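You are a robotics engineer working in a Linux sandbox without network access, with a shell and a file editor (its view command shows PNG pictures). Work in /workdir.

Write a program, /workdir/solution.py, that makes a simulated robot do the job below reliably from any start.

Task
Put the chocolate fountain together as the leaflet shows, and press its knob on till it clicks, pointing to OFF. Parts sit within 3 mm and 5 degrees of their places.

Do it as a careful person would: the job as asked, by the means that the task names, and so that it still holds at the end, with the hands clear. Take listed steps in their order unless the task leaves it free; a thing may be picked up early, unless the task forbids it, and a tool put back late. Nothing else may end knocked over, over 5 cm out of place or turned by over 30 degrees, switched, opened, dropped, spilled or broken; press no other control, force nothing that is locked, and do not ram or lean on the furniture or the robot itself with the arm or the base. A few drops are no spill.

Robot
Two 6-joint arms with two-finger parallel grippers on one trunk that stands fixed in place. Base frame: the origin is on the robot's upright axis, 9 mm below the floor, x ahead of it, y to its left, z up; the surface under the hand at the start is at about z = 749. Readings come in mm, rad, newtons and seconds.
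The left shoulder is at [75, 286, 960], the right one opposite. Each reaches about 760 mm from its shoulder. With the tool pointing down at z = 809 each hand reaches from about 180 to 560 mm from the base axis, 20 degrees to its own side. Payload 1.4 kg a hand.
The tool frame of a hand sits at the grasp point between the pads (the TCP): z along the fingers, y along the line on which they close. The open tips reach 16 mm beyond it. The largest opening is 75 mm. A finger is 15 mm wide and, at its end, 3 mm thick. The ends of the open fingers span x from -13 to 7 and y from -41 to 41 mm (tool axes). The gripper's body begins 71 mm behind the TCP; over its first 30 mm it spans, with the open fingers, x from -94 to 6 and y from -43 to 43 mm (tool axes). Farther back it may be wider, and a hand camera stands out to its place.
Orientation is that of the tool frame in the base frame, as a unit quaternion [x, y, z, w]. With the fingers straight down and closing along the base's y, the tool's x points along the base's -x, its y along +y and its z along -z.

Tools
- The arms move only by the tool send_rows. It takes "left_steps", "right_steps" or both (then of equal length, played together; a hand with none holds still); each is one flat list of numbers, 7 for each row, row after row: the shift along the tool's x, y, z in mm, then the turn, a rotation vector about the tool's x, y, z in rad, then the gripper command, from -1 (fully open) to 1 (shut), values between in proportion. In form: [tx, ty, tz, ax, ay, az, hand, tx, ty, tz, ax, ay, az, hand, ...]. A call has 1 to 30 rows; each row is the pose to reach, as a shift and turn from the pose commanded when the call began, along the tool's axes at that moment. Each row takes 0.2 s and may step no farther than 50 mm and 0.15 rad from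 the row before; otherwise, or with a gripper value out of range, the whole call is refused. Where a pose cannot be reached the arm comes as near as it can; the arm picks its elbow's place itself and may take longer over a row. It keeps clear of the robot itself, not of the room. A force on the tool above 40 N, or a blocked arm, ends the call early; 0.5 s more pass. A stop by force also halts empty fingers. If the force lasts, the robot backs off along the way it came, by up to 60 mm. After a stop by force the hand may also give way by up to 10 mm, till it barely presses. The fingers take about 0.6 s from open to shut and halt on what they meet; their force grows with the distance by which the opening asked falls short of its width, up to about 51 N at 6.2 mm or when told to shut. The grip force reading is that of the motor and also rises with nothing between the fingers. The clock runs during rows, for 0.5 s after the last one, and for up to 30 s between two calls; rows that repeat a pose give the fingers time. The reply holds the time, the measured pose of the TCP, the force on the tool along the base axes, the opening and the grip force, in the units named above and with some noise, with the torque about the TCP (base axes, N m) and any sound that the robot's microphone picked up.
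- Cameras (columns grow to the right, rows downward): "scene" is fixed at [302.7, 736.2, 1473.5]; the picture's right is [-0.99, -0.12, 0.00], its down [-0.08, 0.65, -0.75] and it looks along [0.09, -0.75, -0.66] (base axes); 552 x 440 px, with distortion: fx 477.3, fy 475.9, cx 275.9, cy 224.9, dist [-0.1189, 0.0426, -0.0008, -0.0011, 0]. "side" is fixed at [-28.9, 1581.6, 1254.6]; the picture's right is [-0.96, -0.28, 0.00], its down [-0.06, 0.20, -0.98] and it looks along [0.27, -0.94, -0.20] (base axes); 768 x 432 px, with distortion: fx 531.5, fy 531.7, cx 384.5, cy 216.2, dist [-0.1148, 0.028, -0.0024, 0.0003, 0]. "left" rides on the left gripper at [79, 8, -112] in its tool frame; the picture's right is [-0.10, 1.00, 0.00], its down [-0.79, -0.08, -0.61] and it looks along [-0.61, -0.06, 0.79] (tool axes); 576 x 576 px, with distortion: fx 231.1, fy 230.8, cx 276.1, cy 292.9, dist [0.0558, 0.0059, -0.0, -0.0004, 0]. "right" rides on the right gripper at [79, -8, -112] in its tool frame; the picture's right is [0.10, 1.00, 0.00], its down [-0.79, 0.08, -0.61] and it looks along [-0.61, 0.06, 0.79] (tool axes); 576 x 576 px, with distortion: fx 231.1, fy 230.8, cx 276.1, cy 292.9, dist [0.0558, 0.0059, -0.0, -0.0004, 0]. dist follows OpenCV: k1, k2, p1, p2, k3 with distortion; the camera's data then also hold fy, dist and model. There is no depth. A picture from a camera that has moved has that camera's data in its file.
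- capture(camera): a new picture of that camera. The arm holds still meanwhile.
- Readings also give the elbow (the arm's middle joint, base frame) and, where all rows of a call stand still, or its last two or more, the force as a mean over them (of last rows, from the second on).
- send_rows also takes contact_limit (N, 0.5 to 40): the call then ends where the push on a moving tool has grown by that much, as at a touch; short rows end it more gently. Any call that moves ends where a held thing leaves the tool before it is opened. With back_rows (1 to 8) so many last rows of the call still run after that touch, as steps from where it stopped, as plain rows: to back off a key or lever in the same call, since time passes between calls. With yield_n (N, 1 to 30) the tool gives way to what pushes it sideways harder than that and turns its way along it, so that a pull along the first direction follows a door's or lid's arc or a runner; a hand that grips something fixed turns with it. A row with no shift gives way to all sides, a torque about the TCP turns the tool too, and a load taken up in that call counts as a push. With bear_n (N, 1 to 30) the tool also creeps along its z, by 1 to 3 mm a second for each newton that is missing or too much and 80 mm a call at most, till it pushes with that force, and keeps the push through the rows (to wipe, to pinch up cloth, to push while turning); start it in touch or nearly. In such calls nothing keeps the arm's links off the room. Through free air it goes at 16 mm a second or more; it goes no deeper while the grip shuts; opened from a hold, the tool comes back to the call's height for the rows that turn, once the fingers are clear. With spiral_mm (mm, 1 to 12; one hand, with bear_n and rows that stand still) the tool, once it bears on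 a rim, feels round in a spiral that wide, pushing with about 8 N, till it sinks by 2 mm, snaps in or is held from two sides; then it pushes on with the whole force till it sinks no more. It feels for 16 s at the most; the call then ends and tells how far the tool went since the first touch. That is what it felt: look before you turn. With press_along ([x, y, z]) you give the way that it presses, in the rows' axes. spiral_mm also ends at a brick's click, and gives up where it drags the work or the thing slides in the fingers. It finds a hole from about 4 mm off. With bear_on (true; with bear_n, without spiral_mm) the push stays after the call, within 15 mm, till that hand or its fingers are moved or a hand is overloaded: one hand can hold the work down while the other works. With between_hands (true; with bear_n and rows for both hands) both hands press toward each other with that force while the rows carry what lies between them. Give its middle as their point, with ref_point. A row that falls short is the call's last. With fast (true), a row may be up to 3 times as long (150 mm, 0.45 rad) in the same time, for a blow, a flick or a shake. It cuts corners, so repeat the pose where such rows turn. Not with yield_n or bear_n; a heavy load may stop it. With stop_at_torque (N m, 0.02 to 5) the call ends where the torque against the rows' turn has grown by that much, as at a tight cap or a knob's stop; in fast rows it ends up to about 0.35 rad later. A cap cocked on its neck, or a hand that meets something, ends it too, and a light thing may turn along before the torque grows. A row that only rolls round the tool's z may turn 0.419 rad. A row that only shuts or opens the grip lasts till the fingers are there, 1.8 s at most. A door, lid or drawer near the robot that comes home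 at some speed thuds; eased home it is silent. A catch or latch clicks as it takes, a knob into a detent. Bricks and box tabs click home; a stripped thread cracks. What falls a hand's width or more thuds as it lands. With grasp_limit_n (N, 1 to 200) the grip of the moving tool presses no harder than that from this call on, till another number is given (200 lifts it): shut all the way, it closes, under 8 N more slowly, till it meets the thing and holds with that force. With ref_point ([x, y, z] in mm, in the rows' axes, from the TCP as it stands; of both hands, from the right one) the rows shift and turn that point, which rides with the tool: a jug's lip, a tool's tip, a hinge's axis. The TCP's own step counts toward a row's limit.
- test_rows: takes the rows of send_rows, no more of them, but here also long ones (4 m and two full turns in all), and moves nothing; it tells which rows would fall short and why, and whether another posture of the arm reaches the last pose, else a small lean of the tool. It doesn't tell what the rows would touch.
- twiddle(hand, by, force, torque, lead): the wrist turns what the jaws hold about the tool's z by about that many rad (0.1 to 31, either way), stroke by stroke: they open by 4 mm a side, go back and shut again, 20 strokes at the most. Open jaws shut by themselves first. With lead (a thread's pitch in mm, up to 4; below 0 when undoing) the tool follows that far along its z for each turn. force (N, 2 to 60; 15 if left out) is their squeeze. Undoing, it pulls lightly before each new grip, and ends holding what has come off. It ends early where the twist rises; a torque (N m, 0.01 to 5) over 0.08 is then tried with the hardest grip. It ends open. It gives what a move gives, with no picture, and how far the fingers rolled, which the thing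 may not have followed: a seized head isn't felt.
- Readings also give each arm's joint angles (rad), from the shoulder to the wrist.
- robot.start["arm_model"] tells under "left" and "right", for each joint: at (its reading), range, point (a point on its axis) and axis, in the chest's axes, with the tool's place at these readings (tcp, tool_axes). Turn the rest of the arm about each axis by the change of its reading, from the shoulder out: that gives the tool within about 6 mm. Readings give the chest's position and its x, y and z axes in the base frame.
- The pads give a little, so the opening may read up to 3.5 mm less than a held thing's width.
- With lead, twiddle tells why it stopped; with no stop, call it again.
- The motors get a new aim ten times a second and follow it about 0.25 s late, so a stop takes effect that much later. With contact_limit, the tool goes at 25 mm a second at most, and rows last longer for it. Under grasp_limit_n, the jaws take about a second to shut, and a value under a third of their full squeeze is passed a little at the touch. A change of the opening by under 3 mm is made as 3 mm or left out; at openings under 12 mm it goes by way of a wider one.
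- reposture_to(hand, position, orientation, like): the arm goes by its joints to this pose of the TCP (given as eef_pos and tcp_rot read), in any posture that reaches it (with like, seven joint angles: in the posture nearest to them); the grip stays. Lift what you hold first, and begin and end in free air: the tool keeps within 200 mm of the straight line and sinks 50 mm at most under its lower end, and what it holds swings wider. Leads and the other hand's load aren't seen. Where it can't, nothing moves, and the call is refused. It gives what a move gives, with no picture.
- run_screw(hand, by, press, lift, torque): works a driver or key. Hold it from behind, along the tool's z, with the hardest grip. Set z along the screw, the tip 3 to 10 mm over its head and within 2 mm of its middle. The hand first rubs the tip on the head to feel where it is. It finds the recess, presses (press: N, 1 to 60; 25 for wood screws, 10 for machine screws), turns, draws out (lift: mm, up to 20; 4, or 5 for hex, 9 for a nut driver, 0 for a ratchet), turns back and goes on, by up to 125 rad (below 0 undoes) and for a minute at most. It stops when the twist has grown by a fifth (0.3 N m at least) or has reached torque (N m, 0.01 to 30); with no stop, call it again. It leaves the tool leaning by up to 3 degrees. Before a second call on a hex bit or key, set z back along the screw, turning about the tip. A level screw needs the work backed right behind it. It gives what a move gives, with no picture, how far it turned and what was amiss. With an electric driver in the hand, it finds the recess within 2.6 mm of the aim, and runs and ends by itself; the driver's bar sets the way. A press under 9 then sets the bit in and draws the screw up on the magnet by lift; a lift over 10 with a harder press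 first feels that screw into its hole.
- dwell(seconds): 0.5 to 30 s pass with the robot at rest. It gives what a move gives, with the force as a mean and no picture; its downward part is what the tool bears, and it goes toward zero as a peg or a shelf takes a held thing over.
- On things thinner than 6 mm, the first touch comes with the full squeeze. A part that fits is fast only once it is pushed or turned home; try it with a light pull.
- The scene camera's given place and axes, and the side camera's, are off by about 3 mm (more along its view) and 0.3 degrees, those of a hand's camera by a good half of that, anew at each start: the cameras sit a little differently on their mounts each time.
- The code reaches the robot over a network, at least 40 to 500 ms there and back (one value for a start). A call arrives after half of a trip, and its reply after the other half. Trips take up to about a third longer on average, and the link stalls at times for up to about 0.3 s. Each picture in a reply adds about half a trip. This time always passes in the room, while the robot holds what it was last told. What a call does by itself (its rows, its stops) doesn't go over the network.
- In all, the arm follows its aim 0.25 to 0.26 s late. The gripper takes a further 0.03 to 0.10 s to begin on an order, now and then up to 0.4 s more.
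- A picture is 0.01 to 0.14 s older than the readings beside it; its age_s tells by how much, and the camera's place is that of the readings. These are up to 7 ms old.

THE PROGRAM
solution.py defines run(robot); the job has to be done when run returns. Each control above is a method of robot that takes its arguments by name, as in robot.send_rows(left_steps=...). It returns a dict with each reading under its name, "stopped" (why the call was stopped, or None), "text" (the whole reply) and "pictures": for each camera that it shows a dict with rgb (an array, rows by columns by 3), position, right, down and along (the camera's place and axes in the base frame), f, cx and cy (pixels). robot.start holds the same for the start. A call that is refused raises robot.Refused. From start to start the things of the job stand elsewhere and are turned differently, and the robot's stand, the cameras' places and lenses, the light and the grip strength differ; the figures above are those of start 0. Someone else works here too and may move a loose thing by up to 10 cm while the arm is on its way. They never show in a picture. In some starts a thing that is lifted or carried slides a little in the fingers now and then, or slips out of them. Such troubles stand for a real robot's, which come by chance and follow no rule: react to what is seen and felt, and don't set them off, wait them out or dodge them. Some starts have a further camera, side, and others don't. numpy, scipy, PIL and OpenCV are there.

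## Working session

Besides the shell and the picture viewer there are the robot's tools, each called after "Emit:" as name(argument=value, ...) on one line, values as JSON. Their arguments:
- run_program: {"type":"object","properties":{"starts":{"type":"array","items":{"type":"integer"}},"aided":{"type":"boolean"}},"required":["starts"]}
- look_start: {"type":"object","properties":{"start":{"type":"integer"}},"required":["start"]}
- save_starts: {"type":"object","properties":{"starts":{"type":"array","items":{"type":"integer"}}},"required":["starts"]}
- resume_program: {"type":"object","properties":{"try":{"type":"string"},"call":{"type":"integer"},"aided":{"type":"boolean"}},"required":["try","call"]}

Start 0 reads:
clock: 0.0
left_eef_pos: [265.2, 68.4, 1004.5]
left_tcp_rot: [0.007, 1.0, 0.001, 0.006]
left_wrist_force: [0.0, 0.8, -0.8]
left_moment: [-0.02, 0.0, -0.02]
left_finger_gap: 75.0
left_finger_force: 0.0
left_joint angles: [0.754, 0.262, 0.0, 1.429, 1.443, 1.58, 0.742]
left_elbow: [124.1, 239.0, 1215.0]
right_eef_pos: [315.6, -234.7, 1003.2]
right_tcp_rot: [-0.003, 1.0, 0.006, -0.002]
right_wrist_force: [0.0, 0.5, -0.5]
right_moment: [0.01, 0.0, 0.02]
right_finger_gap: 75.0
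right_finger_force: 0.0
right_joint angles: [0.208, 0.136, 0.0, 1.588, 1.419, 1.559, 0.202]
right_elbow: [114.0, -288.0, 1221.8]
chest position: [-0.1, 0.0, 960.0]
chest axes: [[1.0, -0.0002, 0.0], [0.0002, 1.0, 0.0], [0.0, 0.0, 1.0]]
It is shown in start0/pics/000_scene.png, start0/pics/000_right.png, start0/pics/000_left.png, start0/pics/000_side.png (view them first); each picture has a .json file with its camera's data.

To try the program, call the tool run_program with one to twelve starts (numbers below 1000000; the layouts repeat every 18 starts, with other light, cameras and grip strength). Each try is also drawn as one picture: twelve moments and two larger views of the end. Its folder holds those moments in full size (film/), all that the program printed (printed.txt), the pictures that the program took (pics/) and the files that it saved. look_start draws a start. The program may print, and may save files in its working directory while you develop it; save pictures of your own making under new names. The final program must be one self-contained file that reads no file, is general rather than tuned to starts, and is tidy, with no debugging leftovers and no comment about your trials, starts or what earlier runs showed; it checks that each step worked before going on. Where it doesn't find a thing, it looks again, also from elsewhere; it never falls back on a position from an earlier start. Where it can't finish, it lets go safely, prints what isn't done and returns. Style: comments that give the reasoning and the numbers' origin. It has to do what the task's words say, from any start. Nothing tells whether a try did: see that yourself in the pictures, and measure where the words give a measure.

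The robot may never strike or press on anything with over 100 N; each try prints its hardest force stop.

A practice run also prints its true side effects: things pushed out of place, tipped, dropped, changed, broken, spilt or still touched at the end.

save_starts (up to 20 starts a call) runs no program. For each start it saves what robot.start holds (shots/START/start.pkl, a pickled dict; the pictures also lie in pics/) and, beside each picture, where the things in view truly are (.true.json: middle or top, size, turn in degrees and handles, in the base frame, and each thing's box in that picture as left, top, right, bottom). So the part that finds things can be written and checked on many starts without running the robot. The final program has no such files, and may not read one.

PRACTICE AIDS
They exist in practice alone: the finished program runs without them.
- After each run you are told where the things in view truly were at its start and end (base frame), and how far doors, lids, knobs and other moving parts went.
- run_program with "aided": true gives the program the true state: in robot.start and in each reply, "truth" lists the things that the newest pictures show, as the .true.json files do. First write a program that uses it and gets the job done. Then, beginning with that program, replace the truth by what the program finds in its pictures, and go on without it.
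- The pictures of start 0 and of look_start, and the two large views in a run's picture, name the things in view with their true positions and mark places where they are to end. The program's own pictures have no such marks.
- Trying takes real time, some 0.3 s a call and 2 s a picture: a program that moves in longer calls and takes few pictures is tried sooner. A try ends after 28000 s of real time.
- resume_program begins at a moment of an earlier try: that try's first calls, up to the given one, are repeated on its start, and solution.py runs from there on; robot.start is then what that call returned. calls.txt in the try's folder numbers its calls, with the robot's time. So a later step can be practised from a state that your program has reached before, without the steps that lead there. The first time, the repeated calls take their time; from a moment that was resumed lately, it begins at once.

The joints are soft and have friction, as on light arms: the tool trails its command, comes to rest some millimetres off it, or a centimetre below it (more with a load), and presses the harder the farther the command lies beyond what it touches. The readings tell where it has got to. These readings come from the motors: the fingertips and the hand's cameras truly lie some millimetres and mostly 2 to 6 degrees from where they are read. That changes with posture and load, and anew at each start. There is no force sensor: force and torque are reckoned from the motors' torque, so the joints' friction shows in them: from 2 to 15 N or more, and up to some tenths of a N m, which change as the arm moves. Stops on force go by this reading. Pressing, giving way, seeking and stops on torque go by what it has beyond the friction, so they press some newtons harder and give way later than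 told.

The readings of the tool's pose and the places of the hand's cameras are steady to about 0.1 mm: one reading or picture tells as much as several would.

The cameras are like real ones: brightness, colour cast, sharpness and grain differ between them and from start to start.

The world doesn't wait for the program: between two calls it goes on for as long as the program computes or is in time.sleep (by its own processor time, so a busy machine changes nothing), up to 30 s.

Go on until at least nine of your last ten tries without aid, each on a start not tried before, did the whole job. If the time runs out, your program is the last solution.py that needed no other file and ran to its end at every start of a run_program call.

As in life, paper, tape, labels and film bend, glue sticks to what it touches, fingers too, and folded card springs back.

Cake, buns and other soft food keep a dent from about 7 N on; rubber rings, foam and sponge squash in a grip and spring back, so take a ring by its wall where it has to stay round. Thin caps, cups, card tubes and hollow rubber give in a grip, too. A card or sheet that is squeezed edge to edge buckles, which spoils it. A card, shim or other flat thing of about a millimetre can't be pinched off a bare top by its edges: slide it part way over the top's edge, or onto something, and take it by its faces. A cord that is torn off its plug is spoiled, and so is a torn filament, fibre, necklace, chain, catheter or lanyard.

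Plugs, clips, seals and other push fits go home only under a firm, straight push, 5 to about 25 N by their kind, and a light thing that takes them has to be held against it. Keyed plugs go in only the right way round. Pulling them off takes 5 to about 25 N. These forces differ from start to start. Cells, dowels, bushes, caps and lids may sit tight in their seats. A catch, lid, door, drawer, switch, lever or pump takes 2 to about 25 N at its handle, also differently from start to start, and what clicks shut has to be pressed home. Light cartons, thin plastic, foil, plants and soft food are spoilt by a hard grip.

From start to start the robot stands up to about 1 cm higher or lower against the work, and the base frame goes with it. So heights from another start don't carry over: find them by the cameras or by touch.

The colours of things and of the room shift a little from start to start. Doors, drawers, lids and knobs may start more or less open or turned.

```bash
cd /workdir; ls -laR . | head -60; for f in start0/pics/*.json; do echo $f; cat $f; echo; done
```

```text
.:
total 16
drwxr-xr-x  4 agent agent 4096 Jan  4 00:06 .
drwxr-xr-x 22 root  root  4096 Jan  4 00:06 ..
drwxr-xr-x  2 agent agent 4096 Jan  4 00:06 pics
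drwxr-xr-x  3 agent agent 4096 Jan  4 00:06 start0

./pics:
total 8
drwxr-xr-x 2 agent agent 4096 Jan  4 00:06 .
drwxr-xr-x 4 agent agent 4096 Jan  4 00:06 ..

./start0:
total 12
drwxr-xr-x 3 agent agent 4096 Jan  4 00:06 .
drwxr-xr-x 4 agent agent 4096 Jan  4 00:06 ..
drwxr-xr-x 2 agent agent 4096 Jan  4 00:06 pics

./start0/pics:
total 1868
drwxr-xr-x 2 agent agent   4096 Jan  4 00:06 .
drwxr-xr-x 3 agent agent   4096 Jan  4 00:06 ..
-rw-r--r-- 1 agent agent    272 Jan  1  1970 000_left.json
-rw-r--r-- 1 agent agent 522410 Jan  1  1970 000_left.png
-rw-r--r-- 1 agent agent    271 Jan  1  1970 000_right.json
-rw-r--r-- 1 agent agent 478973 Jan  1  1970 000_right.png
-rw-r--r-- 1 agent agent    276 Jan  1  1970 000_scene.json
-rw-r--r-- 1 agent agent 367908 Jan  1  1970 000_scene.png
-rw-r--r-- 1 agent agent    274 Jan  1  1970 000_side.json
-rw-r--r-- 1 agent agent 512964 Jan  1  1970 000_side.png
start0/pics/000_left.json
{"position": [183.9, 77.8, 1116.6], "right": [0.1113, 0.9938, 0.0032], "down": [0.7784, -0.0893, 0.6213], "along": [0.6177, -0.0667, -0.7835], "f": 231.1, "cx": 276.1, "cy": 292.9, "fy": 230.8, "dist": [0.0558, 0.0059, -0.0, -0.0004, 0], "model": "radial", "age_s": 0.031}
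start0/pics/000_right.json
{"position": [238.4, -244.7, 1116.6], "right": [-0.1028, 0.9946, 0.0121], "down": [0.7889, 0.0742, 0.61], "along": [0.6059, 0.0723, -0.7922], "f": 231.1, "cx": 276.1, "cy": 292.9, "fy": 230.8, "dist": [0.0558, 0.0059, -0.0, -0.0004, 0], "model": "radial", "age_s": 0.025}
start0/pics/000_scene.json
{"position": [302.7, 736.2, 1473.5], "right": [-0.9925, -0.122, 0.0], "down": [-0.0803, 0.6533, -0.7529], "along": [0.0919, -0.7472, -0.6582], "f": 477.3, "cx": 275.9, "cy": 224.9, "fy": 475.9, "dist": [-0.1189, 0.0426, -0.0008, -0.0011, 0], "model": "radial", "age_s": 0.083}
start0/pics/000_side.json
{"position": [-28.9, 1581.6, 1254.6], "right": [-0.9612, -0.276, 0.0], "down": [-0.0562, 0.1957, -0.9791], "along": [0.2702, -0.941, -0.2036], "f": 531.5, "cx": 384.5, "cy": 216.2, "fy": 531.7, "dist": [-0.1148, 0.028, -0.0024, 0.0003, 0], "model": "radial", "age_s": 0.058}
```

View /workdir/start0/pics/000_scene.png

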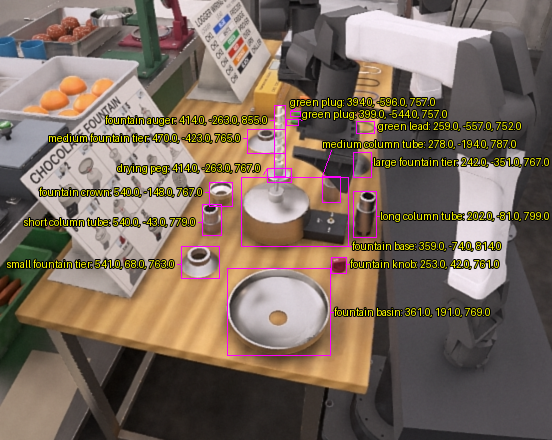

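View /workdir/start0/pics/000_right.png

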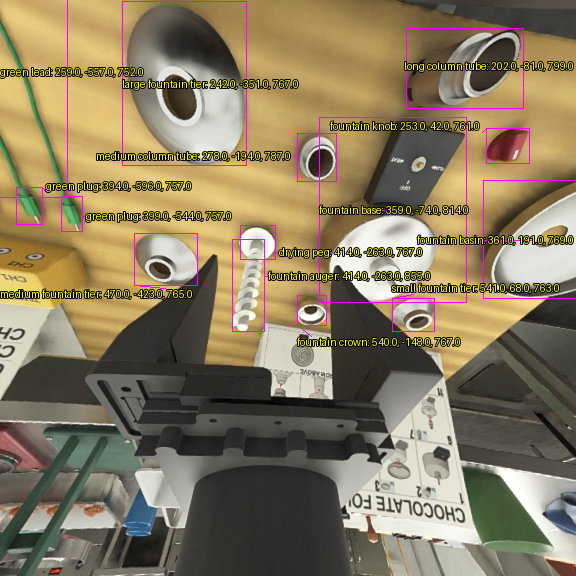

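View /workdir/start0/pics/000_left.png

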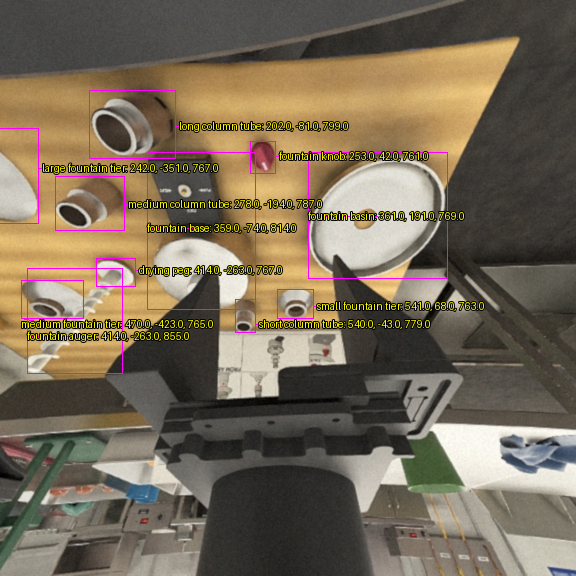

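View /workdir/start0/pics/000_side.png

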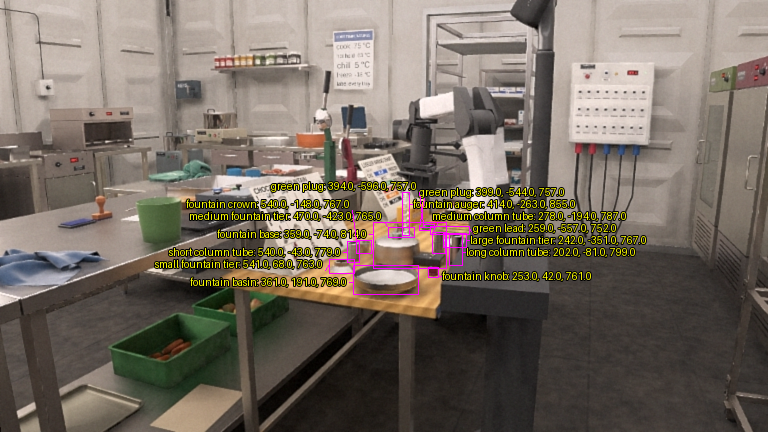

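Emit:
save_starts(starts=[0,1,2,3,4,5,6,7,8,9,10,11,12,13,14,15,16,17])

```text
shots/0: start.pkl, pics/000_scene.true.json, pics/000_right.true.json, pics/000_left.true.json, pics/000_side.true.json
shots/1: start.pkl, pics/000_scene.true.json, pics/000_right.true.json, pics/000_left.true.json, pics/000_side.true.json
shots/2: start.pkl, pics/000_scene.true.json, pics/000_right.true.json, pics/000_left.true.json, pics/000_side.true.json
shots/3: start.pkl, pics/000_scene.true.json, pics/000_right.true.json, pics/000_left.true.json, pics/000_side.true.json
shots/4: start.pkl, pics/000_scene.true.json, pics/000_right.true.json, pics/000_left.true.json, pics/000_side.true.json
shots/5: start.pkl, pics/000_scene.true.json, pics/000_right.true.json, pics/000_left.true.json, pics/000_side.true.json
shots/6: start.pkl, pics/000_scene.true.json, pics/000_right.true.json, pics/000_left.true.json, pics/000_side.true.json
shots/7: start.pkl, pics/000_scene.true.json, pics/000_right.true.json, pics/000_left.true.json, pics/000_side.true.json
shots/8: start.pkl, pics/000_scene.true.json, pics/000_right.true.json, pics/000_left.true.json, pics/000_side.true.json
shots/9: start.pkl, pics/000_scene.true.json, pics/000_right.true.json, pics/000_left.true.json, pics/000_side.true.json
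shots/10: start.pkl, pics/000_scene.true.json, pics/000_right.true.json, pics/000_left.true.json, pics/000_side.true.json
shots/11: start.pkl, pics/000_scene.true.json, pics/000_right.true.json, pics/000_left.true.json, pics/000_side.true.json
shots/12: start.pkl, pics/000_scene.true.json, pics/000_right.true.json, pics/000_left.true.json, pics/000_side.true.json
shots/13: start.pkl, pics/000_scene.true.json, pics/000_right.true.json, pics/000_left.true.json, pics/000_side.true.json
shots/14: start.pkl, pics/000_scene.true.json, pics/000_right.true.json, pics/000_left.true.json, pics/000_side.true.json
shots/15: start.pkl, pics/000_scene.true.json, pics/000_right.true.json, pics/000_left.true.json, pics/000_side.true.json
shots/16: start.pkl, pics/000_scene.true.json, pics/000_right.true.json, pics/000_left.true.json, pics/000_side.true.json
shots/17: start.pkl, pics/000_scene.true.json, pics/000_right.true.json, pics/000_left.true.json, pics/000_side.true.json
```

```bash
cd /workdir; nproc; free -g; python3 -c "
import sys,numpy,scipy,cv2,PIL
print(sys.version,numpy.__version__,scipy.__version__,cv2.__version__,PIL.__version__)"; pip list 2>/dev/null; which gcc g++ cc clang
```

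```text
2
               total        used        free      shared  buff/cache   available
Mem:               3           0           3           0           0           3
Swap:              0           0           0
3.13.15 (main, Aug  5 2026, 12:25:43) [GCC 15.3.0] 2.3.5 1.16.1 4.12.0 12.3.0which: no gcc in (/usr/local/sbin:/usr/local/bin:/usr/sbin:/usr/bin:/sbin:/bin)
which: no g++ in (/usr/local/sbin:/usr/local/bin:/usr/sbin:/usr/bin:/sbin:/bin)
which: no cc in (/usr/local/sbin:/usr/local/bin:/usr/sbin:/usr/bin:/sbin:/bin)
which: no clang in (/usr/local/sbin:/usr/local/bin:/usr/sbin:/usr/bin:/sbin:/bin)
```

```bash
cd /workdir; ls shots/0 shots/0/pics; cat shots/0/pics/000_scene.true.json; echo; python3 -c "
import pickle
s=pickle.load(open('shots/0/start.pkl','rb'))
for k,v in s.items():
    if k=='pictures':
        for c,p in v.items():
            print(c,{a:(b if a!='rgb' else b.shape) for a,b in p.items()})
    else: print(k,':',v)
"
```

```text
shots/0:
pics
start.pkl

shots/0/pics:
000_left.json
000_left.png
000_left.true.json
000_right.json
000_right.png
000_right.true.json
000_scene.json
000_scene.png
000_scene.true.json
000_side.json
000_side.png
000_side.true.json
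{"time_s": 0.0, "things": [{"name": "fountain base", "centre": [359.0, -74.0, 814.0], "size": [160.0, 240.0, 129.0], "yaw": -95.0, "tilt": 0, "foot_top_z": [749.0, 878.0], "box": [241, 177, 348, 246]}, {"name": "fountain basin", "centre": [361.0, 191.0, 769.0], "size": [186.0, 186.0, 40.0], "yaw": -26.0, "tilt": 0, "foot_top_z": [749.0, 789.0], "box": [227, 268, 330, 355]}, {"name": "long column tube", "centre": [202.0, -81.0, 799.0], "size": [42.0, 42.0, 100.0], "yaw": -100.0, "tilt": 0, "foot_top_z": [749.0, 849.0], "box": [353, 191, 376, 237]}, {"name": "large fountain tier", "centre": [242.0, -351.0, 767.0], "size": [132.0, 132.0, 36.0], "yaw": -88.0, "tilt": 0, "foot_top_z": [749.0, 785.0], "box": [353, 152, 371, 177]}, {"name": "medium column tube", "centre": [278.0, -194.0, 787.0], "size": [42.0, 42.0, 76.0], "yaw": -151.0, "tilt": 0, "foot_top_z": [749.0, 825.0], "box": [322, 176, 340, 202]}, {"name": "medium fountain tier", "centre": [470.0, -423.0, 765.0], "size": [106.0, 106.0, 32.0], "yaw": 55.0, "tilt": 0, "foot_top_z": [749.0, 781.0], "box": [247, 129, 285, 153]}, {"name": "short column tube", "centre": [540.0, -43.0, 779.0], "size": [42.0, 42.0, 60.0], "yaw": -142.0, "tilt": 0, "foot_top_z": [749.0, 809.0], "box": [202, 204, 221, 235]}, {"name": "small fountain tier", "centre": [541.0, 68.0, 763.0], "size": [80.0, 80.0, 28.0], "yaw": -15.0, "tilt": 0, "foot_top_z": [749.0, 777.0], "box": [181, 246, 219, 278]}, {"name": "fountain crown", "centre": [540.0, -148.0, 767.0], "size": [56.0, 56.0, 36.0], "yaw": 36.0, "tilt": 0, "foot_top_z": [749.0, 785.0], "box": [209, 182, 232, 206]}, {"name": "fountain auger", "centre": [414.0, -263.0, 855.0], "size": [24.0, 23.0, 192.0], "yaw": -59.0, "tilt": 0, "foot_top_z": [759.0, 951.0], "box": [274, 105, 285, 176]}, {"name":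 "fountain knob", "centre": [253.0, 42.0, 761.0], "size": [32.0, 32.0, 24.0], "yaw": -71.0, "tilt": 0, "foot_top_z": [749.0, 773.0], "box": [331, 257, 346, 273]}, {"name": "drying peg", "centre": [414.0, -263.0, 767.0], "size": [60.0, 60.0, 36.0], "yaw": -59.0, "tilt": 0, "foot_top_z": [749.0, 785.0], "box": [267, 168, 291, 182]}, {"name": "green plug", "centre": [399.0, -544.0, 757.0], "size": [15.0, 15.0, 52.0], "yaw": -95.0, "tilt": 90, "foot_top_z": [749.0, 764.0], "box": [286, 119, 298, 125]}, {"name": "green lead", "centre": [259.0, -557.0, 752.0], "corners": [[168.0, -531.0, 751.0], [167.0, -570.0, 751.0], [370.0, -594.0, 757.0], [375.0, -542.0, 757.0]], "top_z": 757.0, "box": [356, 121, 374, 133]}, {"name": "green plug", "centre": [394.0, -596.0, 757.0], "size": [15.0, 15.0, 52.0], "yaw": -95.0, "tilt": 90, "foot_top_z": [749.0, 764.0], "box": [290, 111, 300, 116]}]}
stopped : None
text : clock: 0.0
left_eef_pos: [265.2, 68.4, 1004.5]
left_tcp_rot: [0.007, 1.0, 0.001, 0.006]
left_wrist_force: [0.0, 0.8, -0.8]
left_moment: [-0.02, 0.0, -0.02]
left_finger_gap: 75.0
left_finger_force: 0.0
left_joint angles: [0.754, 0.262, 0.0, 1.429, 1.443, 1.58, 0.742]
left_elbow: [124.1, 239.0, 1215.0]
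right_eef_pos: [315.6, -234.7, 1003.2]
right_tcp_rot: [-0.003, 1.0, 0.006, -0.002]
right_wrist_force: [0.0, 0.5, -0.5]
right_moment: [0.01, 0.0, 0.02]
right_finger_gap: 75.0
right_finger_force: 0.0
right_joint angles: [0.208, 0.136, 0.0, 1.588, 1.419, 1.559, 0.202]
right_elbow: [114.0, -288.0, 1221.8]
chest position: [-0.1, 0.0, 960.0]
chest axes: [[1.0, -0.0002, 0.0], [0.0002, 1.0, 0.0], [0.0, 0.0, 1.0]]
clock : 0.0
left_eef_pos : [265.2, 68.4, 1004.5]
left_tcp_rot : [0.007, 1.0, 0.001, 0.006]
left_wrist_force : [0.0, 0.8, -0.8]
left_moment : [-0.02, 0.0, -0.02]
left_finger_gap : 75.0
left_finger_force : 0.0
left_joint angles : [0.754, 0.262, 0.0, 1.429, 1.443, 1.58, 0.742]
left_elbow : [124.1, 239.0, 1215.0]
right_eef_pos : [315.6, -234.7, 1003.2]
right_tcp_rot : [-0.003, 1.0, 0.006, -0.002]
right_wrist_force : [0.0, 0.5, -0.5]
right_moment : [0.01, 0.0, 0.02]
right_finger_gap : 75.0
right_finger_force : 0.0
right_joint angles : [0.208, 0.136, 0.0, 1.588, 1.419, 1.559, 0.202]
right_elbow : [114.0, -288.0, 1221.8]
chest position : [-0.1, 0.0, 960.0]
chest axes : [[1.0, -0.0002, 0.0], [0.0002, 1.0, 0.0], [0.0, 0.0, 1.0]]
scene {'position': array([ 302.7,  736.2, 1473.5]), 'right': array([-0.9925, -0.122 ,  0.    ]), 'down': array([-0.0803,  0.6533, -0.7529]), 'along': array([ 0.0919, -0.7472, -0.6582]), 'f': 477.3, 'cx': 275.9, 'cy': 224.9, 'fy': 475.9, 'dist': array([-0.1189,  0.0426, -0.0008, -0.0011,  0.    ]), 'model': 'radial', 'age_s': 0.083, 'rgb': (440, 552, 3)}
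right {'position': array([ 238.4, -244.7, 1116.6]), 'right': array([-0.1028,  0.9946,  0.0121]), 'down': array([0.7889, 0.0742, 0.61  ]), 'along': array([ 0.6059,  0.0723, -0.7922]), 'f': 231.1, 'cx': 276.1, 'cy': 292.9, 'fy': 230.8, 'dist': array([ 0.0558,  0.0059, -0.    , -0.0004,  0.    ]), 'model': 'radial', 'age_s': 0.025, 'rgb': (576, 576, 3)}
left {'position': array([ 183.9,   77.8, 1116.6]), 'right': array([0.1113, 0.9938, 0.0032]), 'down': array([ 0.7784, -0.0893,  0.6213]), 'along': array([ 0.6177, -0.0667, -0.7835]), 'f': 231.1, 'cx': 276.1, 'cy': 292.9, 'fy': 230.8, 'dist': array([ 0.0558,  0.0059, -0.    , -0.0004,  0.    ]), 'model': 'radial', 'age_s': 0.031, 'rgb': (576, 576, 3)}
side {'position': array([ -28.9, 1581.6, 1254.6]), 'right': array([-0.9612, -0.276 ,  0.    ]), 'down': array([-0.0562,  0.1957, -0.9791]), 'along': array([ 0.2702, -0.941 , -0.2036]), 'f': 531.5, 'cx': 384.5, 'cy': 216.2, 'fy': 531.7, 'dist': array([-0.1148,  0.028 , -0.0024,  0.0003,  0.    ]), 'model': 'radial', 'age_s': 0.058, 'rgb': (432, 768, 3)}
arm_model : {'left': {'at': [0.75451, 0.26197, 0.0, 1.42873, 1.44356, 1.58022, 0.74089], 'range': [[-2.58309, 3.01942], [-1.53589, 2.05949], [0.0, 0.0], [0.03491, 3.05433], [-1.53589, 1.53589], [0.03491, 3.10669], [-2.05949, 2.05949]], 'point': [[60.0, 300.0, -40.9], [74.6, 286.3, 0.0], [74.6, 286.3, 0.0], [124.4, 239.4, 255.0], [306.8, 67.9, 285.2], [336.0, 40.5, 211.5], [307.6, 67.6, 175.9]], 'axis': [[0.0, 0.0, -1.0], [0.685, 0.7286, 0.0], [0.0, 0.0, 0.0], [0.685, 0.7286, 0.0], [0.685, 0.7286, 0.0], [0.7285, -0.685, 0.0072], [-0.0117, -0.0019, 0.9999]], 'slides': [False, False, False, False, False, False, False], 'tcp': [265.2, 68.5, 44.4], 'tool_axes': [[-0.9998, 0.0136, -0.0117], [0.0136, 0.9999, 0.0021], [0.0117, 0.0019, -0.9999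]]}, 'right': {'at': [0.20822, 0.13579, 0.0, 1.58895, 1.41825, 1.55823, 0.20228], 'range': [[-2.58309, 3.01942], [-1.53589, 2.05949], [0.0, 0.0], [0.03491, 3.05433], [-1.53589, 1.53589], [0.03491, 3.10669], [-2.05949, 2.05949]], 'point': [[60.0, -300.0, -40.9], [79.6, -295.8, 0.0], [79.6, -295.8, 0.0], [114.5, -288.4, 261.6], [360.4, -236.5, 283.3], [399.0, -228.4, 209.2], [360.2, -236.1, 174.0]], 'axis': [[0.0, 0.0, 1.0], [-0.2068, 0.9784, 0.0], [0.0, 0.0, 0.0], [-0.2068, 0.9784, 0.0], [-0.2068, 0.9784, 0.0], [-0.9784, -0.2068, 0.0015], [-0.0041, 0.012, -0.9999]], 'slides': [False, False, False, False, False, False, False], 'tcp': [315.6, -234.8, 43.2], 'tool_axes': [[-1.0, -0.0059, 0.004], [-0.0059, 0.9999, 0.012], [-0.0041, 0.012, -0.9999]]}}
```

```bash
cd /workdir; mkdir -p tmp; python3 -c "
import pickle,cv2,numpy as np
ims=[]
for i in range(18):
    s=pickle.load(open(f'shots/{i}/start.pkl','rb'))
    print(i,{c:(p['rgb'].shape,np.round(p['position']),round(p['f'])) for c,p in s['pictures'].items()})
    im=s['pictures']['scene']['rgb'][:,:,::-1]
    im=cv2.resize(im,(552,440))
    cv2.putText(im,str(i),(5,25),0,1,(0,0,255),2)
    ims.append(im)
for k in range(2):
    cv2.imwrite(f'tmp/scenes{k}.png',np.vstack([np.hstack(ims[k*9+r*3:k*9+r*3+3]) for r in range(3)]))
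"
```

```text
0 {'scene': ((440, 552, 3), array([ 303.,  736., 1474.]), 477), 'right': ((576, 576, 3), array([ 238., -245., 1117.]), 231), 'left': ((576, 576, 3), array([ 184.,   78., 1117.]), 231), 'side': ((432, 768, 3), array([ -29., 1582., 1255.]), 532)}
1 {'scene': ((440, 552, 3), array([  27.,  451., 1584.]), 441), 'right': ((576, 576, 3), array([  80., -542., 1103.]), 231), 'left': ((576, 576, 3), array([ 239.,  355., 1104.]), 231), 'side': ((432, 768, 3), array([ 314., 1138., 1155.]), 532)}
2 {'scene': ((440, 552, 3), array([   99., -1393.,  1806.]), 531), 'right': ((576, 576, 3), array([ 221., -157., 1098.]), 231), 'left': ((576, 576, 3), array([ 168.,  125., 1144.]), 231), 'side': ((432, 768, 3), array([ 369., -917., 1087.]), 496)}
3 {'scene': ((440, 552, 3), array([  64.,  776., 1410.]), 441), 'right': ((576, 576, 3), array([ 177., -104., 1111.]), 231), 'left': ((576, 576, 3), array([ 217.,  158., 1138.]), 231), 'side': ((432, 768, 3), array([ 196., -792., 1242.]), 511)}
4 {'scene': ((440, 552, 3), array([ 895., -328., 1664.]), 450), 'right': ((576, 576, 3), array([ 184., -304., 1129.]), 231), 'left': ((576, 576, 3), array([ 190.,    0., 1105.]), 231), 'side': ((432, 768, 3), array([ -243., -1202.,  1471.]), 532)}
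5 {'scene': ((440, 552, 3), array([1067., -167., 1514.]), 487), 'right': ((576, 576, 3), array([  96., -533., 1106.]), 231), 'left': ((576, 576, 3), array([ 191.,    6., 1110.]), 231), 'side': ((432, 768, 3), array([  84., -983., 1093.]), 522)}
6 {'scene': ((440, 552, 3), array([ 520., -564., 1511.]), 469), 'right': ((576, 576, 3), array([ 319., -311.,  995.]), 231), 'left': ((576, 576, 3), array([ 248.,  347., 1110.]), 231), 'side': ((432, 768, 3), array([ 196., 1045., 1160.]), 499)}
7 {'scene': ((440, 552, 3), array([ 484.,  806., 1486.]), 435), 'right': ((576, 576, 3), array([ 184.,  -86., 1115.]), 231), 'left': ((576, 576, 3), array([ 165.,  491., 1114.]), 231), 'side': ((432, 768, 3), array([ 342., 1667., 1379.]), 532)}
8 {'scene': ((440, 552, 3), array([ 123.,  476., 1734.]), 522), 'right': ((576, 576, 3), array([ 256., -218., 1103.]), 231), 'left': ((576, 576, 3), array([ 212.,  423., 1102.]), 231), 'side': ((432, 768, 3), array([ 902.,  726., 1223.]), 529)}
9 {'scene': ((440, 552, 3), array([ 320., -773., 1443.]), 482), 'right': ((576, 576, 3), array([ 182.,  -91., 1134.]), 231), 'left': ((576, 576, 3), array([ 219.,  158., 1105.]), 231), 'side': ((432, 768, 3), array([-246., 1030., 1383.]), 532)}
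10 {'scene': ((440, 552, 3), array([ 235.,  730., 1380.]), 445), 'right': ((576, 576, 3), array([ 204., -190., 1135.]), 231), 'left': ((576, 576, 3), array([ 185.,   73., 1101.]), 231), 'side': ((432, 768, 3), array([  77., -822., 1228.]), 523)}
11 {'scene': ((440, 552, 3), array([ 692.,  419., 1628.]), 456), 'right': ((576, 576, 3), array([ 190., -209., 1145.]), 231), 'left': ((576, 576, 3), array([ 190.,   36., 1114.]), 231), 'side': ((432, 768, 3), array([ 244.,  696., 1294.]), 436)}
12 {'scene': ((440, 552, 3), array([  82., -877., 1491.]), 469), 'right': ((576, 576, 3), array([ 166., -319., 1142.]), 231), 'left': ((576, 576, 3), array([ 226.,  309., 1139.]), 231), 'side': ((432, 768, 3), array([ -486., -2038.,  1703.]), 532)}
13 {'scene': ((440, 552, 3), array([  -65., -1155.,  1674.]), 531), 'right': ((576, 576, 3), array([ 216., -274., 1109.]), 231), 'left': ((576, 576, 3), array([ 230.,  381., 1109.]), 231), 'side': ((432, 768, 3), array([-602., -959., 1302.]), 532)}
14 {'scene': ((440, 552, 3), array([  185., -1049.,  1564.]), 531), 'right': ((576, 576, 3), array([ 231., -132., 1114.]), 231), 'left': ((576, 576, 3), array([ 190.,  459., 1112.]), 231), 'side': ((432, 768, 3), array([ -115., -1510.,  1314.]), 532)}
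15 {'scene': ((440, 552, 3), array([ 279.,  510., 1502.]), 417), 'right': ((576, 576, 3), array([ 183., -306., 1101.]), 231), 'left': ((576, 576, 3), array([ 190.,  -11., 1104.]), 231), 'side': ((432, 768, 3), array([ 265., 1044., 1140.]), 532)}
16 {'scene': ((440, 552, 3), array([ 658.,  480., 1599.]), 454), 'right': ((576, 576, 3), array([ 249., -231., 1105.]), 231), 'left': ((576, 576, 3), array([ 184.,   80., 1104.]), 231), 'side': ((432, 768, 3), array([ 171.,  729., 1156.]), 466)}
17 {'scene': ((440, 552, 3), array([  216., -1119.,  1989.]), 531), 'right': ((576, 576, 3), array([ 234., -125., 1102.]), 231), 'left': ((576, 576, 3), array([ 217.,  162., 1103.]), 231), 'side': ((432, 768, 3), array([   4., -605., 1172.]), 532)}
```

View /workdir/tmp/scenes0.png

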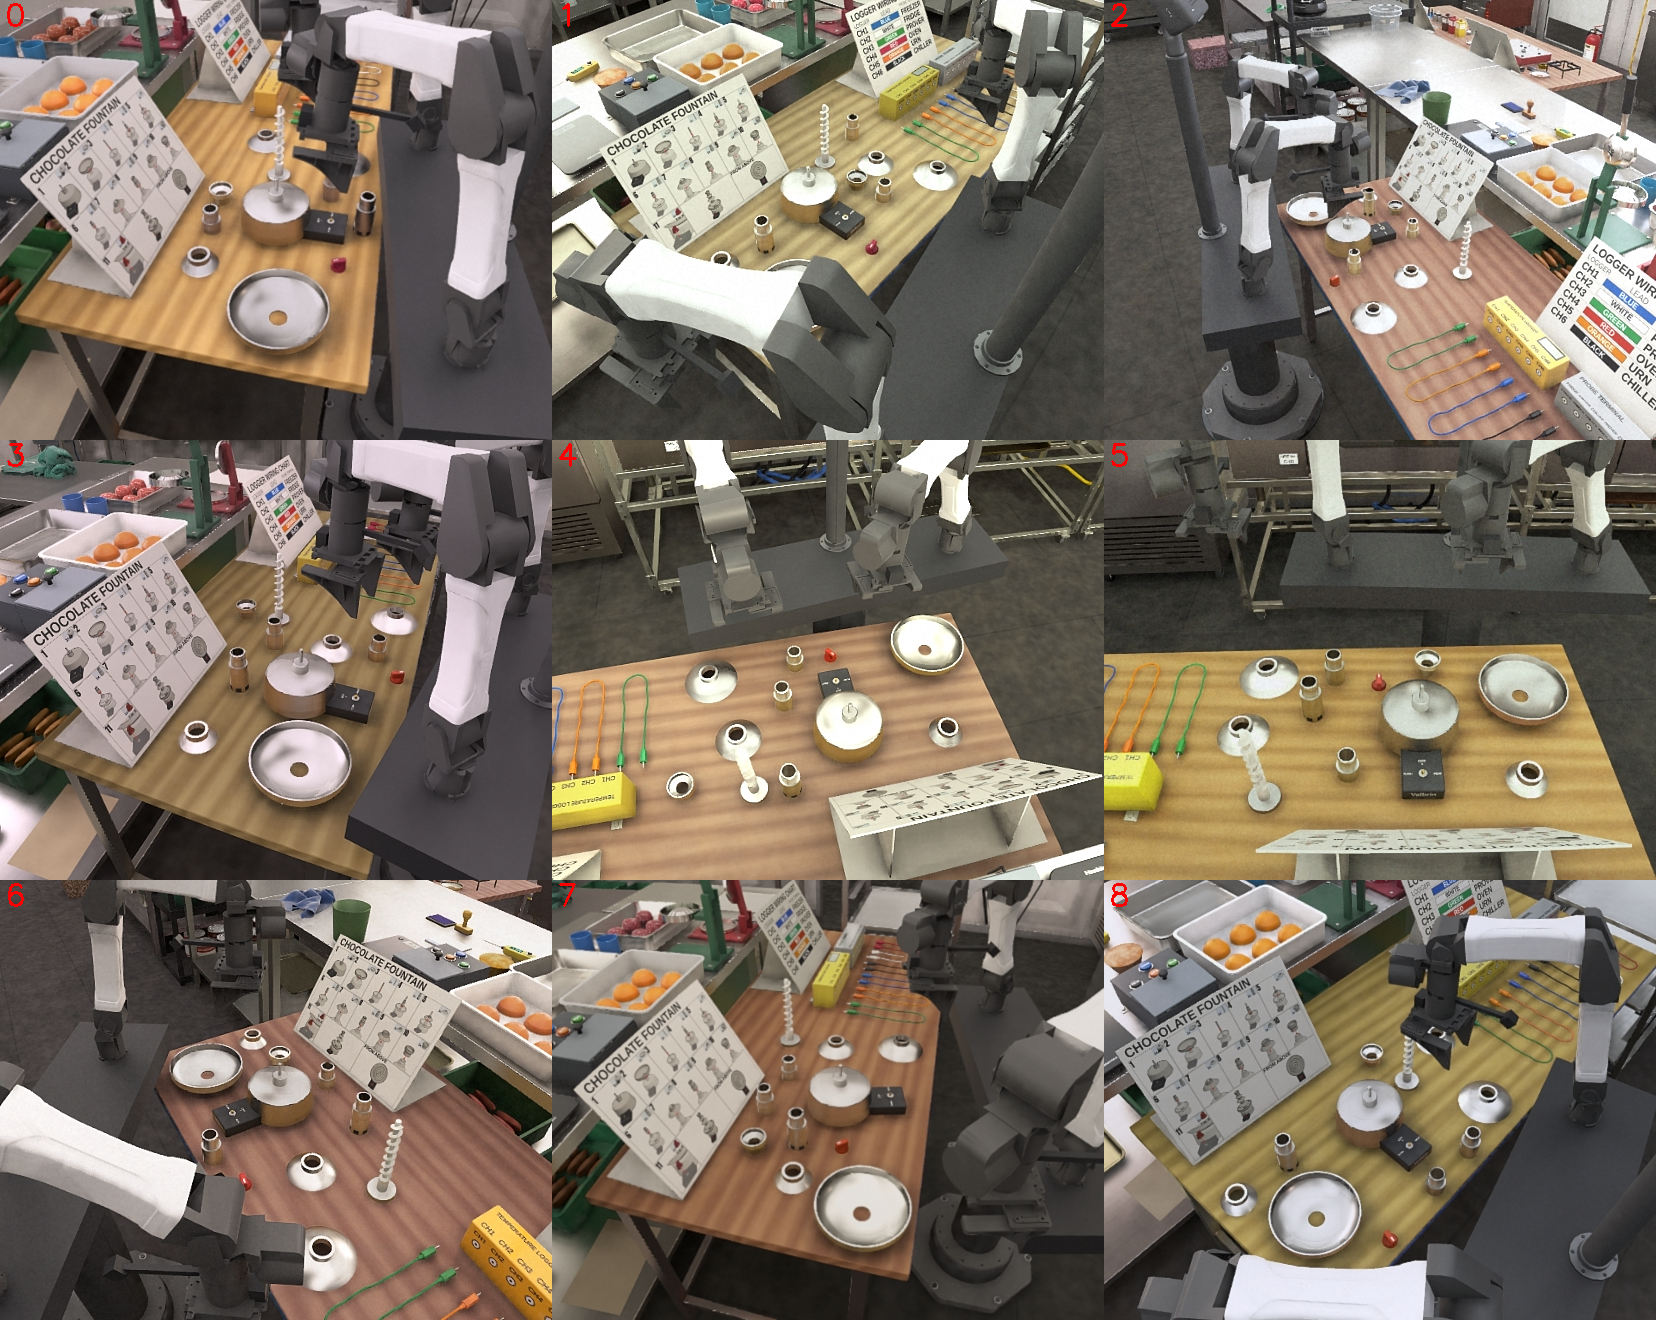

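View /workdir/tmp/scenes1.png

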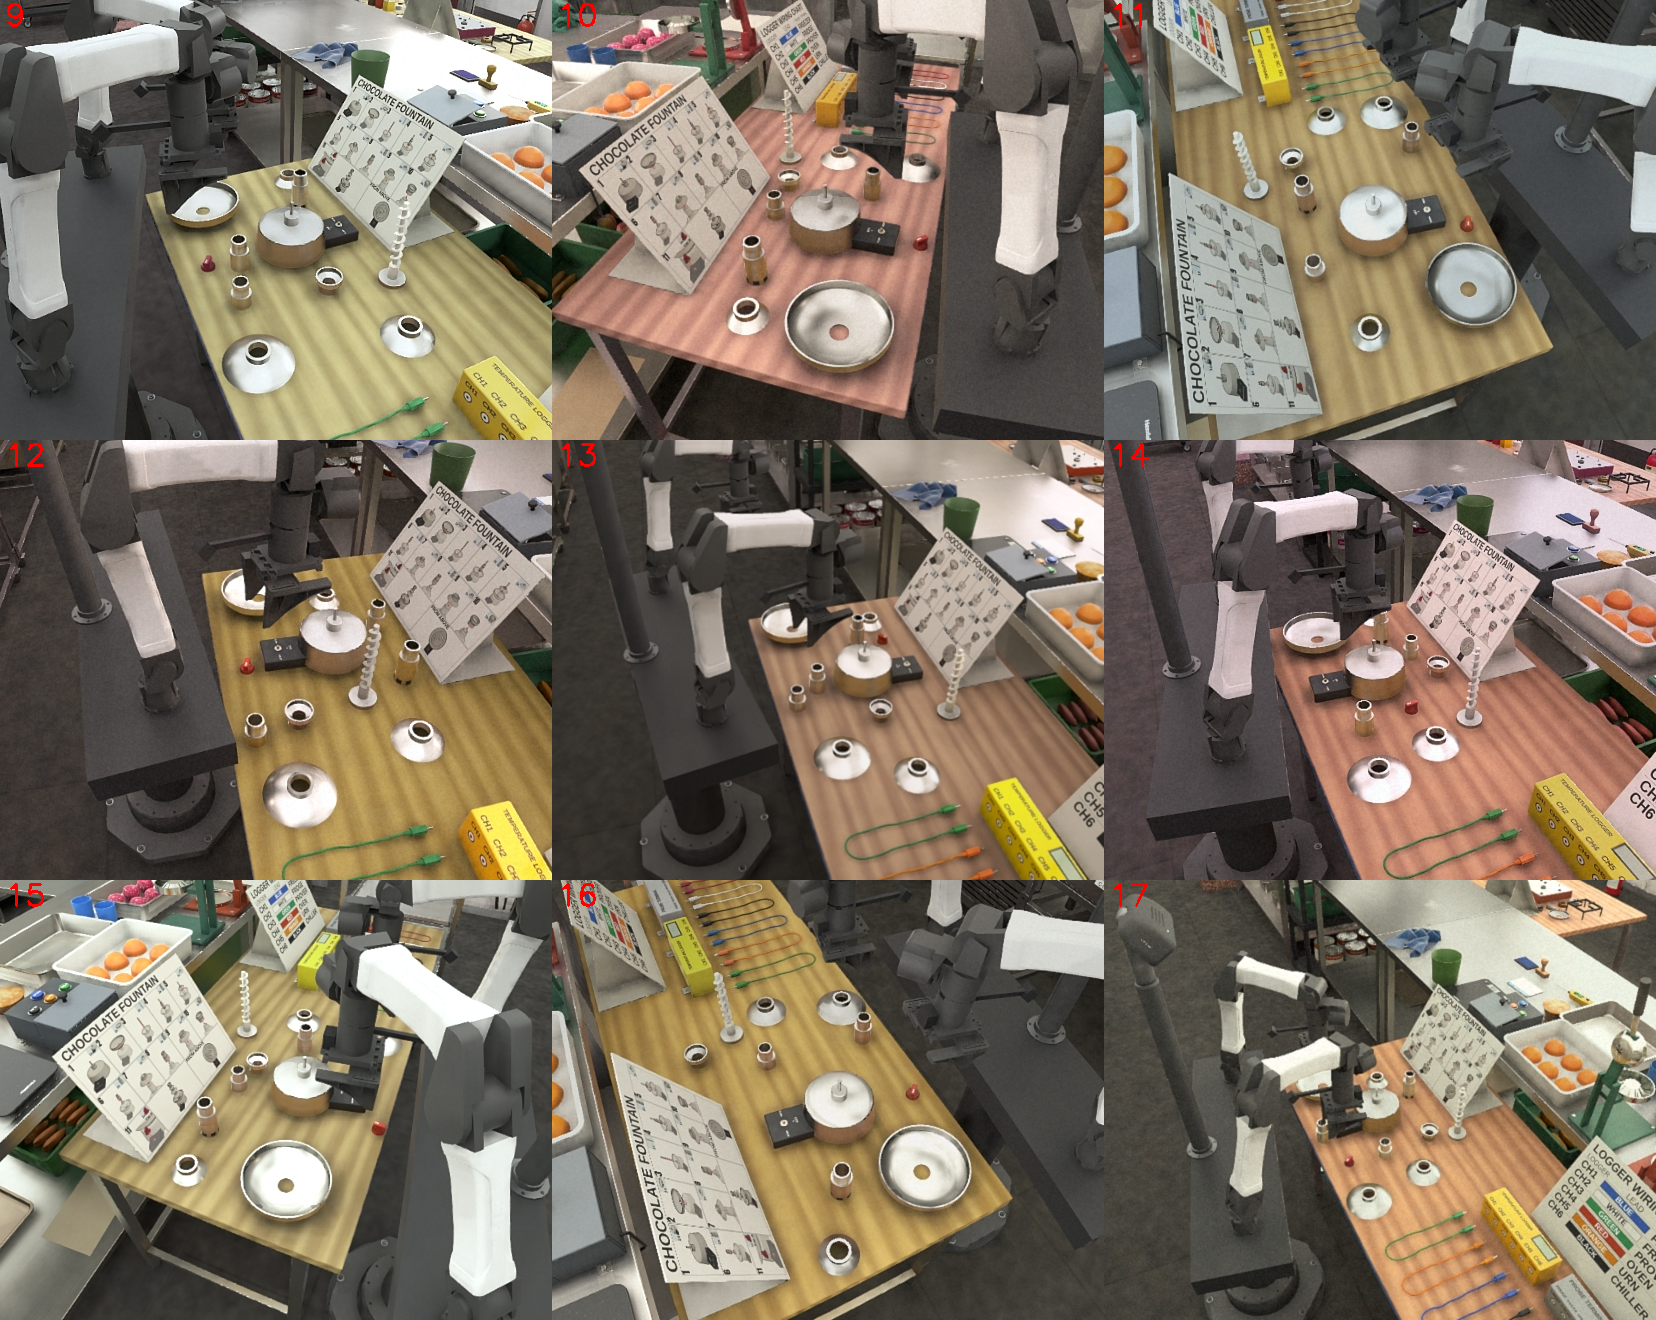

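```bash
cd /workdir; cat > tmp/tab.py <<'E'
import json,glob,pickle,numpy as np
short={'fountain base':'base','fountain basin':'basin','long column tube':'tL','medium column tube':'tM','short column tube':'tS','large fountain tier':'TL','medium fountain tier':'TM','small fountain tier':'TS','fountain crown':'cr','fountain auger':'aug','fountain knob':'knob'}
sizes={}
for i in range(18):
    th={}
    for f in glob.glob(f'shots/{i}/pics/*.true.json'):
        for t in json.load(open(f))['things']: th[t['name']]=t
    s=pickle.load(open(f'shots/{i}/start.pkl','rb'))
    print(i,'z',th['fountain base']['foot_top_z'][0],'byaw',th['fountain base']['yaw'],'kyaw',th['fountain knob']['yaw'],' '.join(f"{short[n]}({th[n]['centre'][0]:.0f},{th[n]['centre'][1]:.0f})" for n in short if n in th))
    print('     L',s['left_eef_pos'],s['left_tcp_rot'],'R',s['right_eef_pos'],s['right_tcp_rot'])
    for n,t in th.items(): sizes.setdefault(n,set()).add(tuple(t.get('size',[])))
for n in sizes: print(n,sizes[n])
E
python3 tmp/tab.py
```

```text
0 z 749.0 byaw -95.0 kyaw -71.0 base(359,-74) basin(361,191) tL(202,-81) tM(278,-194) tS(540,-43) TL(242,-351) TM(470,-423) TS(541,68) cr(540,-148) aug(414,-263) knob(253,42)
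     L [265.2, 68.4, 1004.5] [0.007, 1.0, 0.001, 0.006] R [315.6, -234.7, 1003.2] [-0.003, 1.0, 0.006, -0.002]
1 z 736.0 byaw -99.0 kyaw 4.0 base(479,-224) basin(369,45) tL(524,-45) tM(570,-545) tS(361,-355) TL(274,-520) TM(445,-470) TS(578,56) cr(446,-358) aug(573,-391) knob(300,-178)
     L [316.6, 347.6, 989.9] [-0.004, 1.0, 0.003, -0.009] R [156.7, -535.5, 989.2] [0.004, 1.0, -0.003, -0.003]
2 z 730.0 byaw 99.0 kyaw -67.0 base(418,-2) basin(293,198) tL(492,156) tM(367,-144) tS(600,-10) TL(372,-357) TM(527,-219) TS(512,269) cr(584,137) aug(686,-250) knob(294,-187)
     L [248.1, 115.6, 1031.2] [0.005, 1.0, 0.001, 0.003] R [297.2, -147.0, 984.3] [-0.005, 1.0, 0.004, -0.004]
3 z 744.0 byaw -78.0 kyaw 126.0 base(370,138) basin(304,326) tL(538,194) tM(558,17) tS(319,-76) TL(339,-257) TM(426,-44) TS(515,366) cr(702,-62) aug(609,-85) knob(244,-22)
     L [296.3, 147.5, 1025.3] [0.007, 1.0, -0.006, -0.002] R [254.7, -94.5, 997.8] [-0.009, 1.0, -0.001, 0.0]
4 z 735.0 byaw -95.0 kyaw -65.0 base(420,-133) basin(298,133) tL(551,-296) tM(341,-257) tS(239,-201) TL(220,-414) TM(402,-382) TS(530,80) cr(487,-518) aug(531,-373) knob(243,-109)
     L [268.7, -10.2, 991.3] [0.008, 1.0, -0.004, -0.004] R [261.8, -295.0, 1016.7] [-0.001, 1.0, 0.005, 0.0]
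5 z 739.0 byaw 92.0 kyaw 94.0 base(516,-112) basin(386,105) tL(446,-327) tM(345,-292) tS(583,-246) TL(342,-441) TM(502,-462) TS(589,86) cr(310,-91) aug(644,-390) knob(362,-196)
     L [270.9, -4.2, 996.6] [0.008, 1.0, -0.002, 0.001] R [174.5, -526.6, 993.1] [0.006, 1.0, -0.001, 0.001]
6 z 743.0 byaw -56.0 kyaw -159.0 base(428,249) basin(265,370) tL(649,206) tM(330,91) tS(574,360) TL(565,-128) TM(543,73) TS(366,535) cr(449,440) aug(686,30) knob(406,24)
     L [328.2, 335.7, 996.9] [0.009, 1.0, -0.005, 0.002] R [396.8, -303.7, 882.2] [-0.002, 1.0, -0.002, 0.0]
7 z 748.0 byaw -86.0 kyaw -61.0 base(449,13) basin(438,329) tL(580,146) tM(668,40) tS(625,-96) TL(317,-235) TM(504,-227) TS(581,245) cr(677,161) aug(642,-259) knob(481,156)
     L [244.1, 484.6, 999.9] [-0.006, 1.0, 0.005, -0.003] R [261.1, -77.2, 1001.6] [-0.008, 1.0, -0.003, 0.001]
8 z 736.0 byaw -106.0 kyaw 66.0 base(452,-126) basin(461,135) tL(589,53) tM(256,-174) tS(281,-53) TL(276,-327) TM(470,-451) TS(632,179) cr(582,-304) aug(471,-286) knob(307,101)
     L [290.0, 415.5, 987.5] [-0.004, 1.0, 0.003, -0.01] R [333.8, -208.8, 989.8] [-0.002, 1.0, 0.005, -0.002]
9 z 737.0 byaw 103.0 kyaw 158.0 base(539,88) basin(306,259) tL(557,248) tM(377,36) tS(368,-77) TL(380,-231) TM(669,-220) TS(551,371) cr(552,-67) aug(694,-66) knob(307,44)
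     L [299.7, 150.2, 991.9] [0.003, 1.0, 0.005, 0.002] R [260.1, -83.3, 1021.8] [-0.008, 1.0, -0.005, 0.003]
10 z 734.0 byaw -93.0 kyaw -47.0 base(374,-3) basin(328,257) tL(514,162) tM(334,-164) tS(541,-41) TL(235,-315) TM(446,-315) TS(498,259) cr(542,-157) aug(579,-287) knob(204,-6)
     L [265.9, 64.0, 988.6] [0.006, 1.0, 0.002, 0.005] R [280.5, -180.9, 1022.2] [-0.003, 1.0, 0.003, -0.003]
11 z 745.0 byaw -105.0 kyaw -32.0 base(406,-58) basin(341,164) tL(554,-194) tM(247,-241) tS(608,-23) TL(245,-387) TM(397,-430) TS(566,147) cr(536,-326) aug(645,-296) knob(254,29)
     L [271.2, 26.1, 1002.1] [0.006, 1.0, -0.001, 0.005] R [267.0, -199.5, 1032.2] [-0.003, 1.0, 0.005, -0.002]
12 z 748.0 byaw -98.0 kyaw 155.0 base(411,-176) basin(351,62) tL(567,-310) tM(583,-137) tS(216,-360) TL(254,-499) TM(514,-465) TS(511,-1) cr(309,-346) aug(456,-334) knob(252,-174)
     L [306.4, 300.7, 1026.4] [0.008, 1.0, 0.005, 0.002] R [243.1, -308.9, 1029.3] [-0.009, 1.0, 0.003, 0.002]
13 z 741.0 byaw 79.0 kyaw -156.0 base(526,-215) basin(400,88) tL(542,-65) tM(359,-192) tS(286,-233) TL(314,-433) TM(445,-551) TS(631,21) cr(459,-354) aug(625,-413) knob(621,-78)
     L [308.7, 373.8, 994.9] [-0.005, 1.0, -0.001, -0.008] R [293.1, -265.1, 996.0] [-0.001, 1.0, 0.002, -0.001]
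14 z 747.0 byaw -86.0 kyaw 107.0 base(365,-21) basin(290,208) tL(465,166) tM(345,-185) tS(526,74) TL(345,-332) TM(489,-264) TS(469,285) cr(572,-17) aug(588,-207) knob(467,-142)
     L [269.6, 453.0, 998.2] [-0.004, 1.0, 0.005, -0.003] R [309.0, -123.0, 1001.5] [-0.009, 1.0, -0.001, 0.002]
15 z 734.0 byaw -82.0 kyaw -96.0 base(393,-201) basin(396,72) tL(610,-19) tM(473,-372) tS(595,-176) TL(273,-470) TM(506,-490) TS(609,97) cr(571,-252) aug(652,-391) knob(231,-139)
     L [268.9, -21.6, 990.6] [0.007, 1.0, -0.004, -0.003] R [260.3, -296.4, 988.3] [-0.003, 1.0, 0.005, 0.0]
16 z 737.0 byaw 89.0 kyaw -40.0 base(486,-25) basin(336,170) tL(508,148) tM(307,-217) tS(554,-221) TL(316,-338) TM(507,-393) TS(558,267) cr(710,-286) aug(613,-342) knob(266,-16)
     L [264.5, 71.9, 991.9] [0.005, 1.0, 0.004, 0.004] R [325.8, -221.5, 991.5] [-0.002, 1.0, 0.006, -0.001]
17 z 736.0 byaw -79.0 kyaw 136.0 base(467,114) basin(353,318) tL(641,202) tM(315,66) tS(492,-47) TL(402,-210) TM(587,-146) TS(549,299) cr(648,-8) aug(741,-19) knob(375,-55)
     L [296.9, 152.0, 990.3] [0.002, 1.0, -0.006, 0.0] R [312.3, -116.7, 989.8] [-0.007, 1.0, -0.002, 0.003]
fountain base {(160.0, 240.0, 129.0)}
fountain basin {(186.0, 186.0, 40.0)}
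long column tube {(42.0, 42.0, 100.0)}
large fountain tier {(132.0, 132.0, 36.0)}
medium column tube {(42.0, 42.0, 76.0)}
medium fountain tier {(106.0, 106.0, 32.0)}
short column tube {(42.0, 42.0, 60.0)}
small fountain tier {(80.0, 80.0, 28.0)}
fountain crown {(56.0, 56.0, 36.0)}
fountain auger {(24.0, 23.0, 192.0)}
fountain knob {(32.0, 32.0, 24.0)}
drying peg {(60.0, 60.0, 36.0)}
green plug {(15.0, 15.0, 52.0)}
green lead {()}
orange lead {()}
orange plug {(15.0, 15.0, 52.0)}
fountain leaflet {(420.0, 193.0, 265.0)}
```

Emit:
look_start(start=5)

```text
clock: 0.0
left_eef_pos: [270.9, -4.2, 996.6]
left_tcp_rot: [0.008, 1.0, -0.002, 0.001]
left_wrist_force: [-0.1, 0.8, 0.7]
left_moment: [-0.04, 0.01, -0.01]
left_finger_gap: 75.0
left_finger_force: 0.1
left_joint angles: [0.873, 0.508, 0.0, 1.119, 1.511, 1.569, 0.859]
left_elbow: [155.0, 186.0, 1191.0]
right_eef_pos: [174.5, -526.6, 993.1]
right_tcp_rot: [0.006, 1.0, -0.001, 0.001]
right_wrist_force: [-0.4, 0.2, 0.0]
right_moment: [-0.01, 0.01, -0.03]
right_finger_gap: 75.0
right_finger_force: 0.1
right_joint angles: [-0.962, 0.016, 0.0, 1.758, 1.365, 1.571, -0.949]
right_elbow: [74.0, -320.0, 1223.8]
chest position: [0.0, -0.0, 960.1]
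chest axes: [[1.0, -0.0004, 0.0], [0.0004, 1.0, 0.0], [0.0, 0.0, 1.0]]
pictures: runs/002_start5/pics/000_scene.png, runs/002_start5/pics/000_right.png, runs/002_start5/pics/000_left.png, runs/002_start5/pics/000_side.png
```

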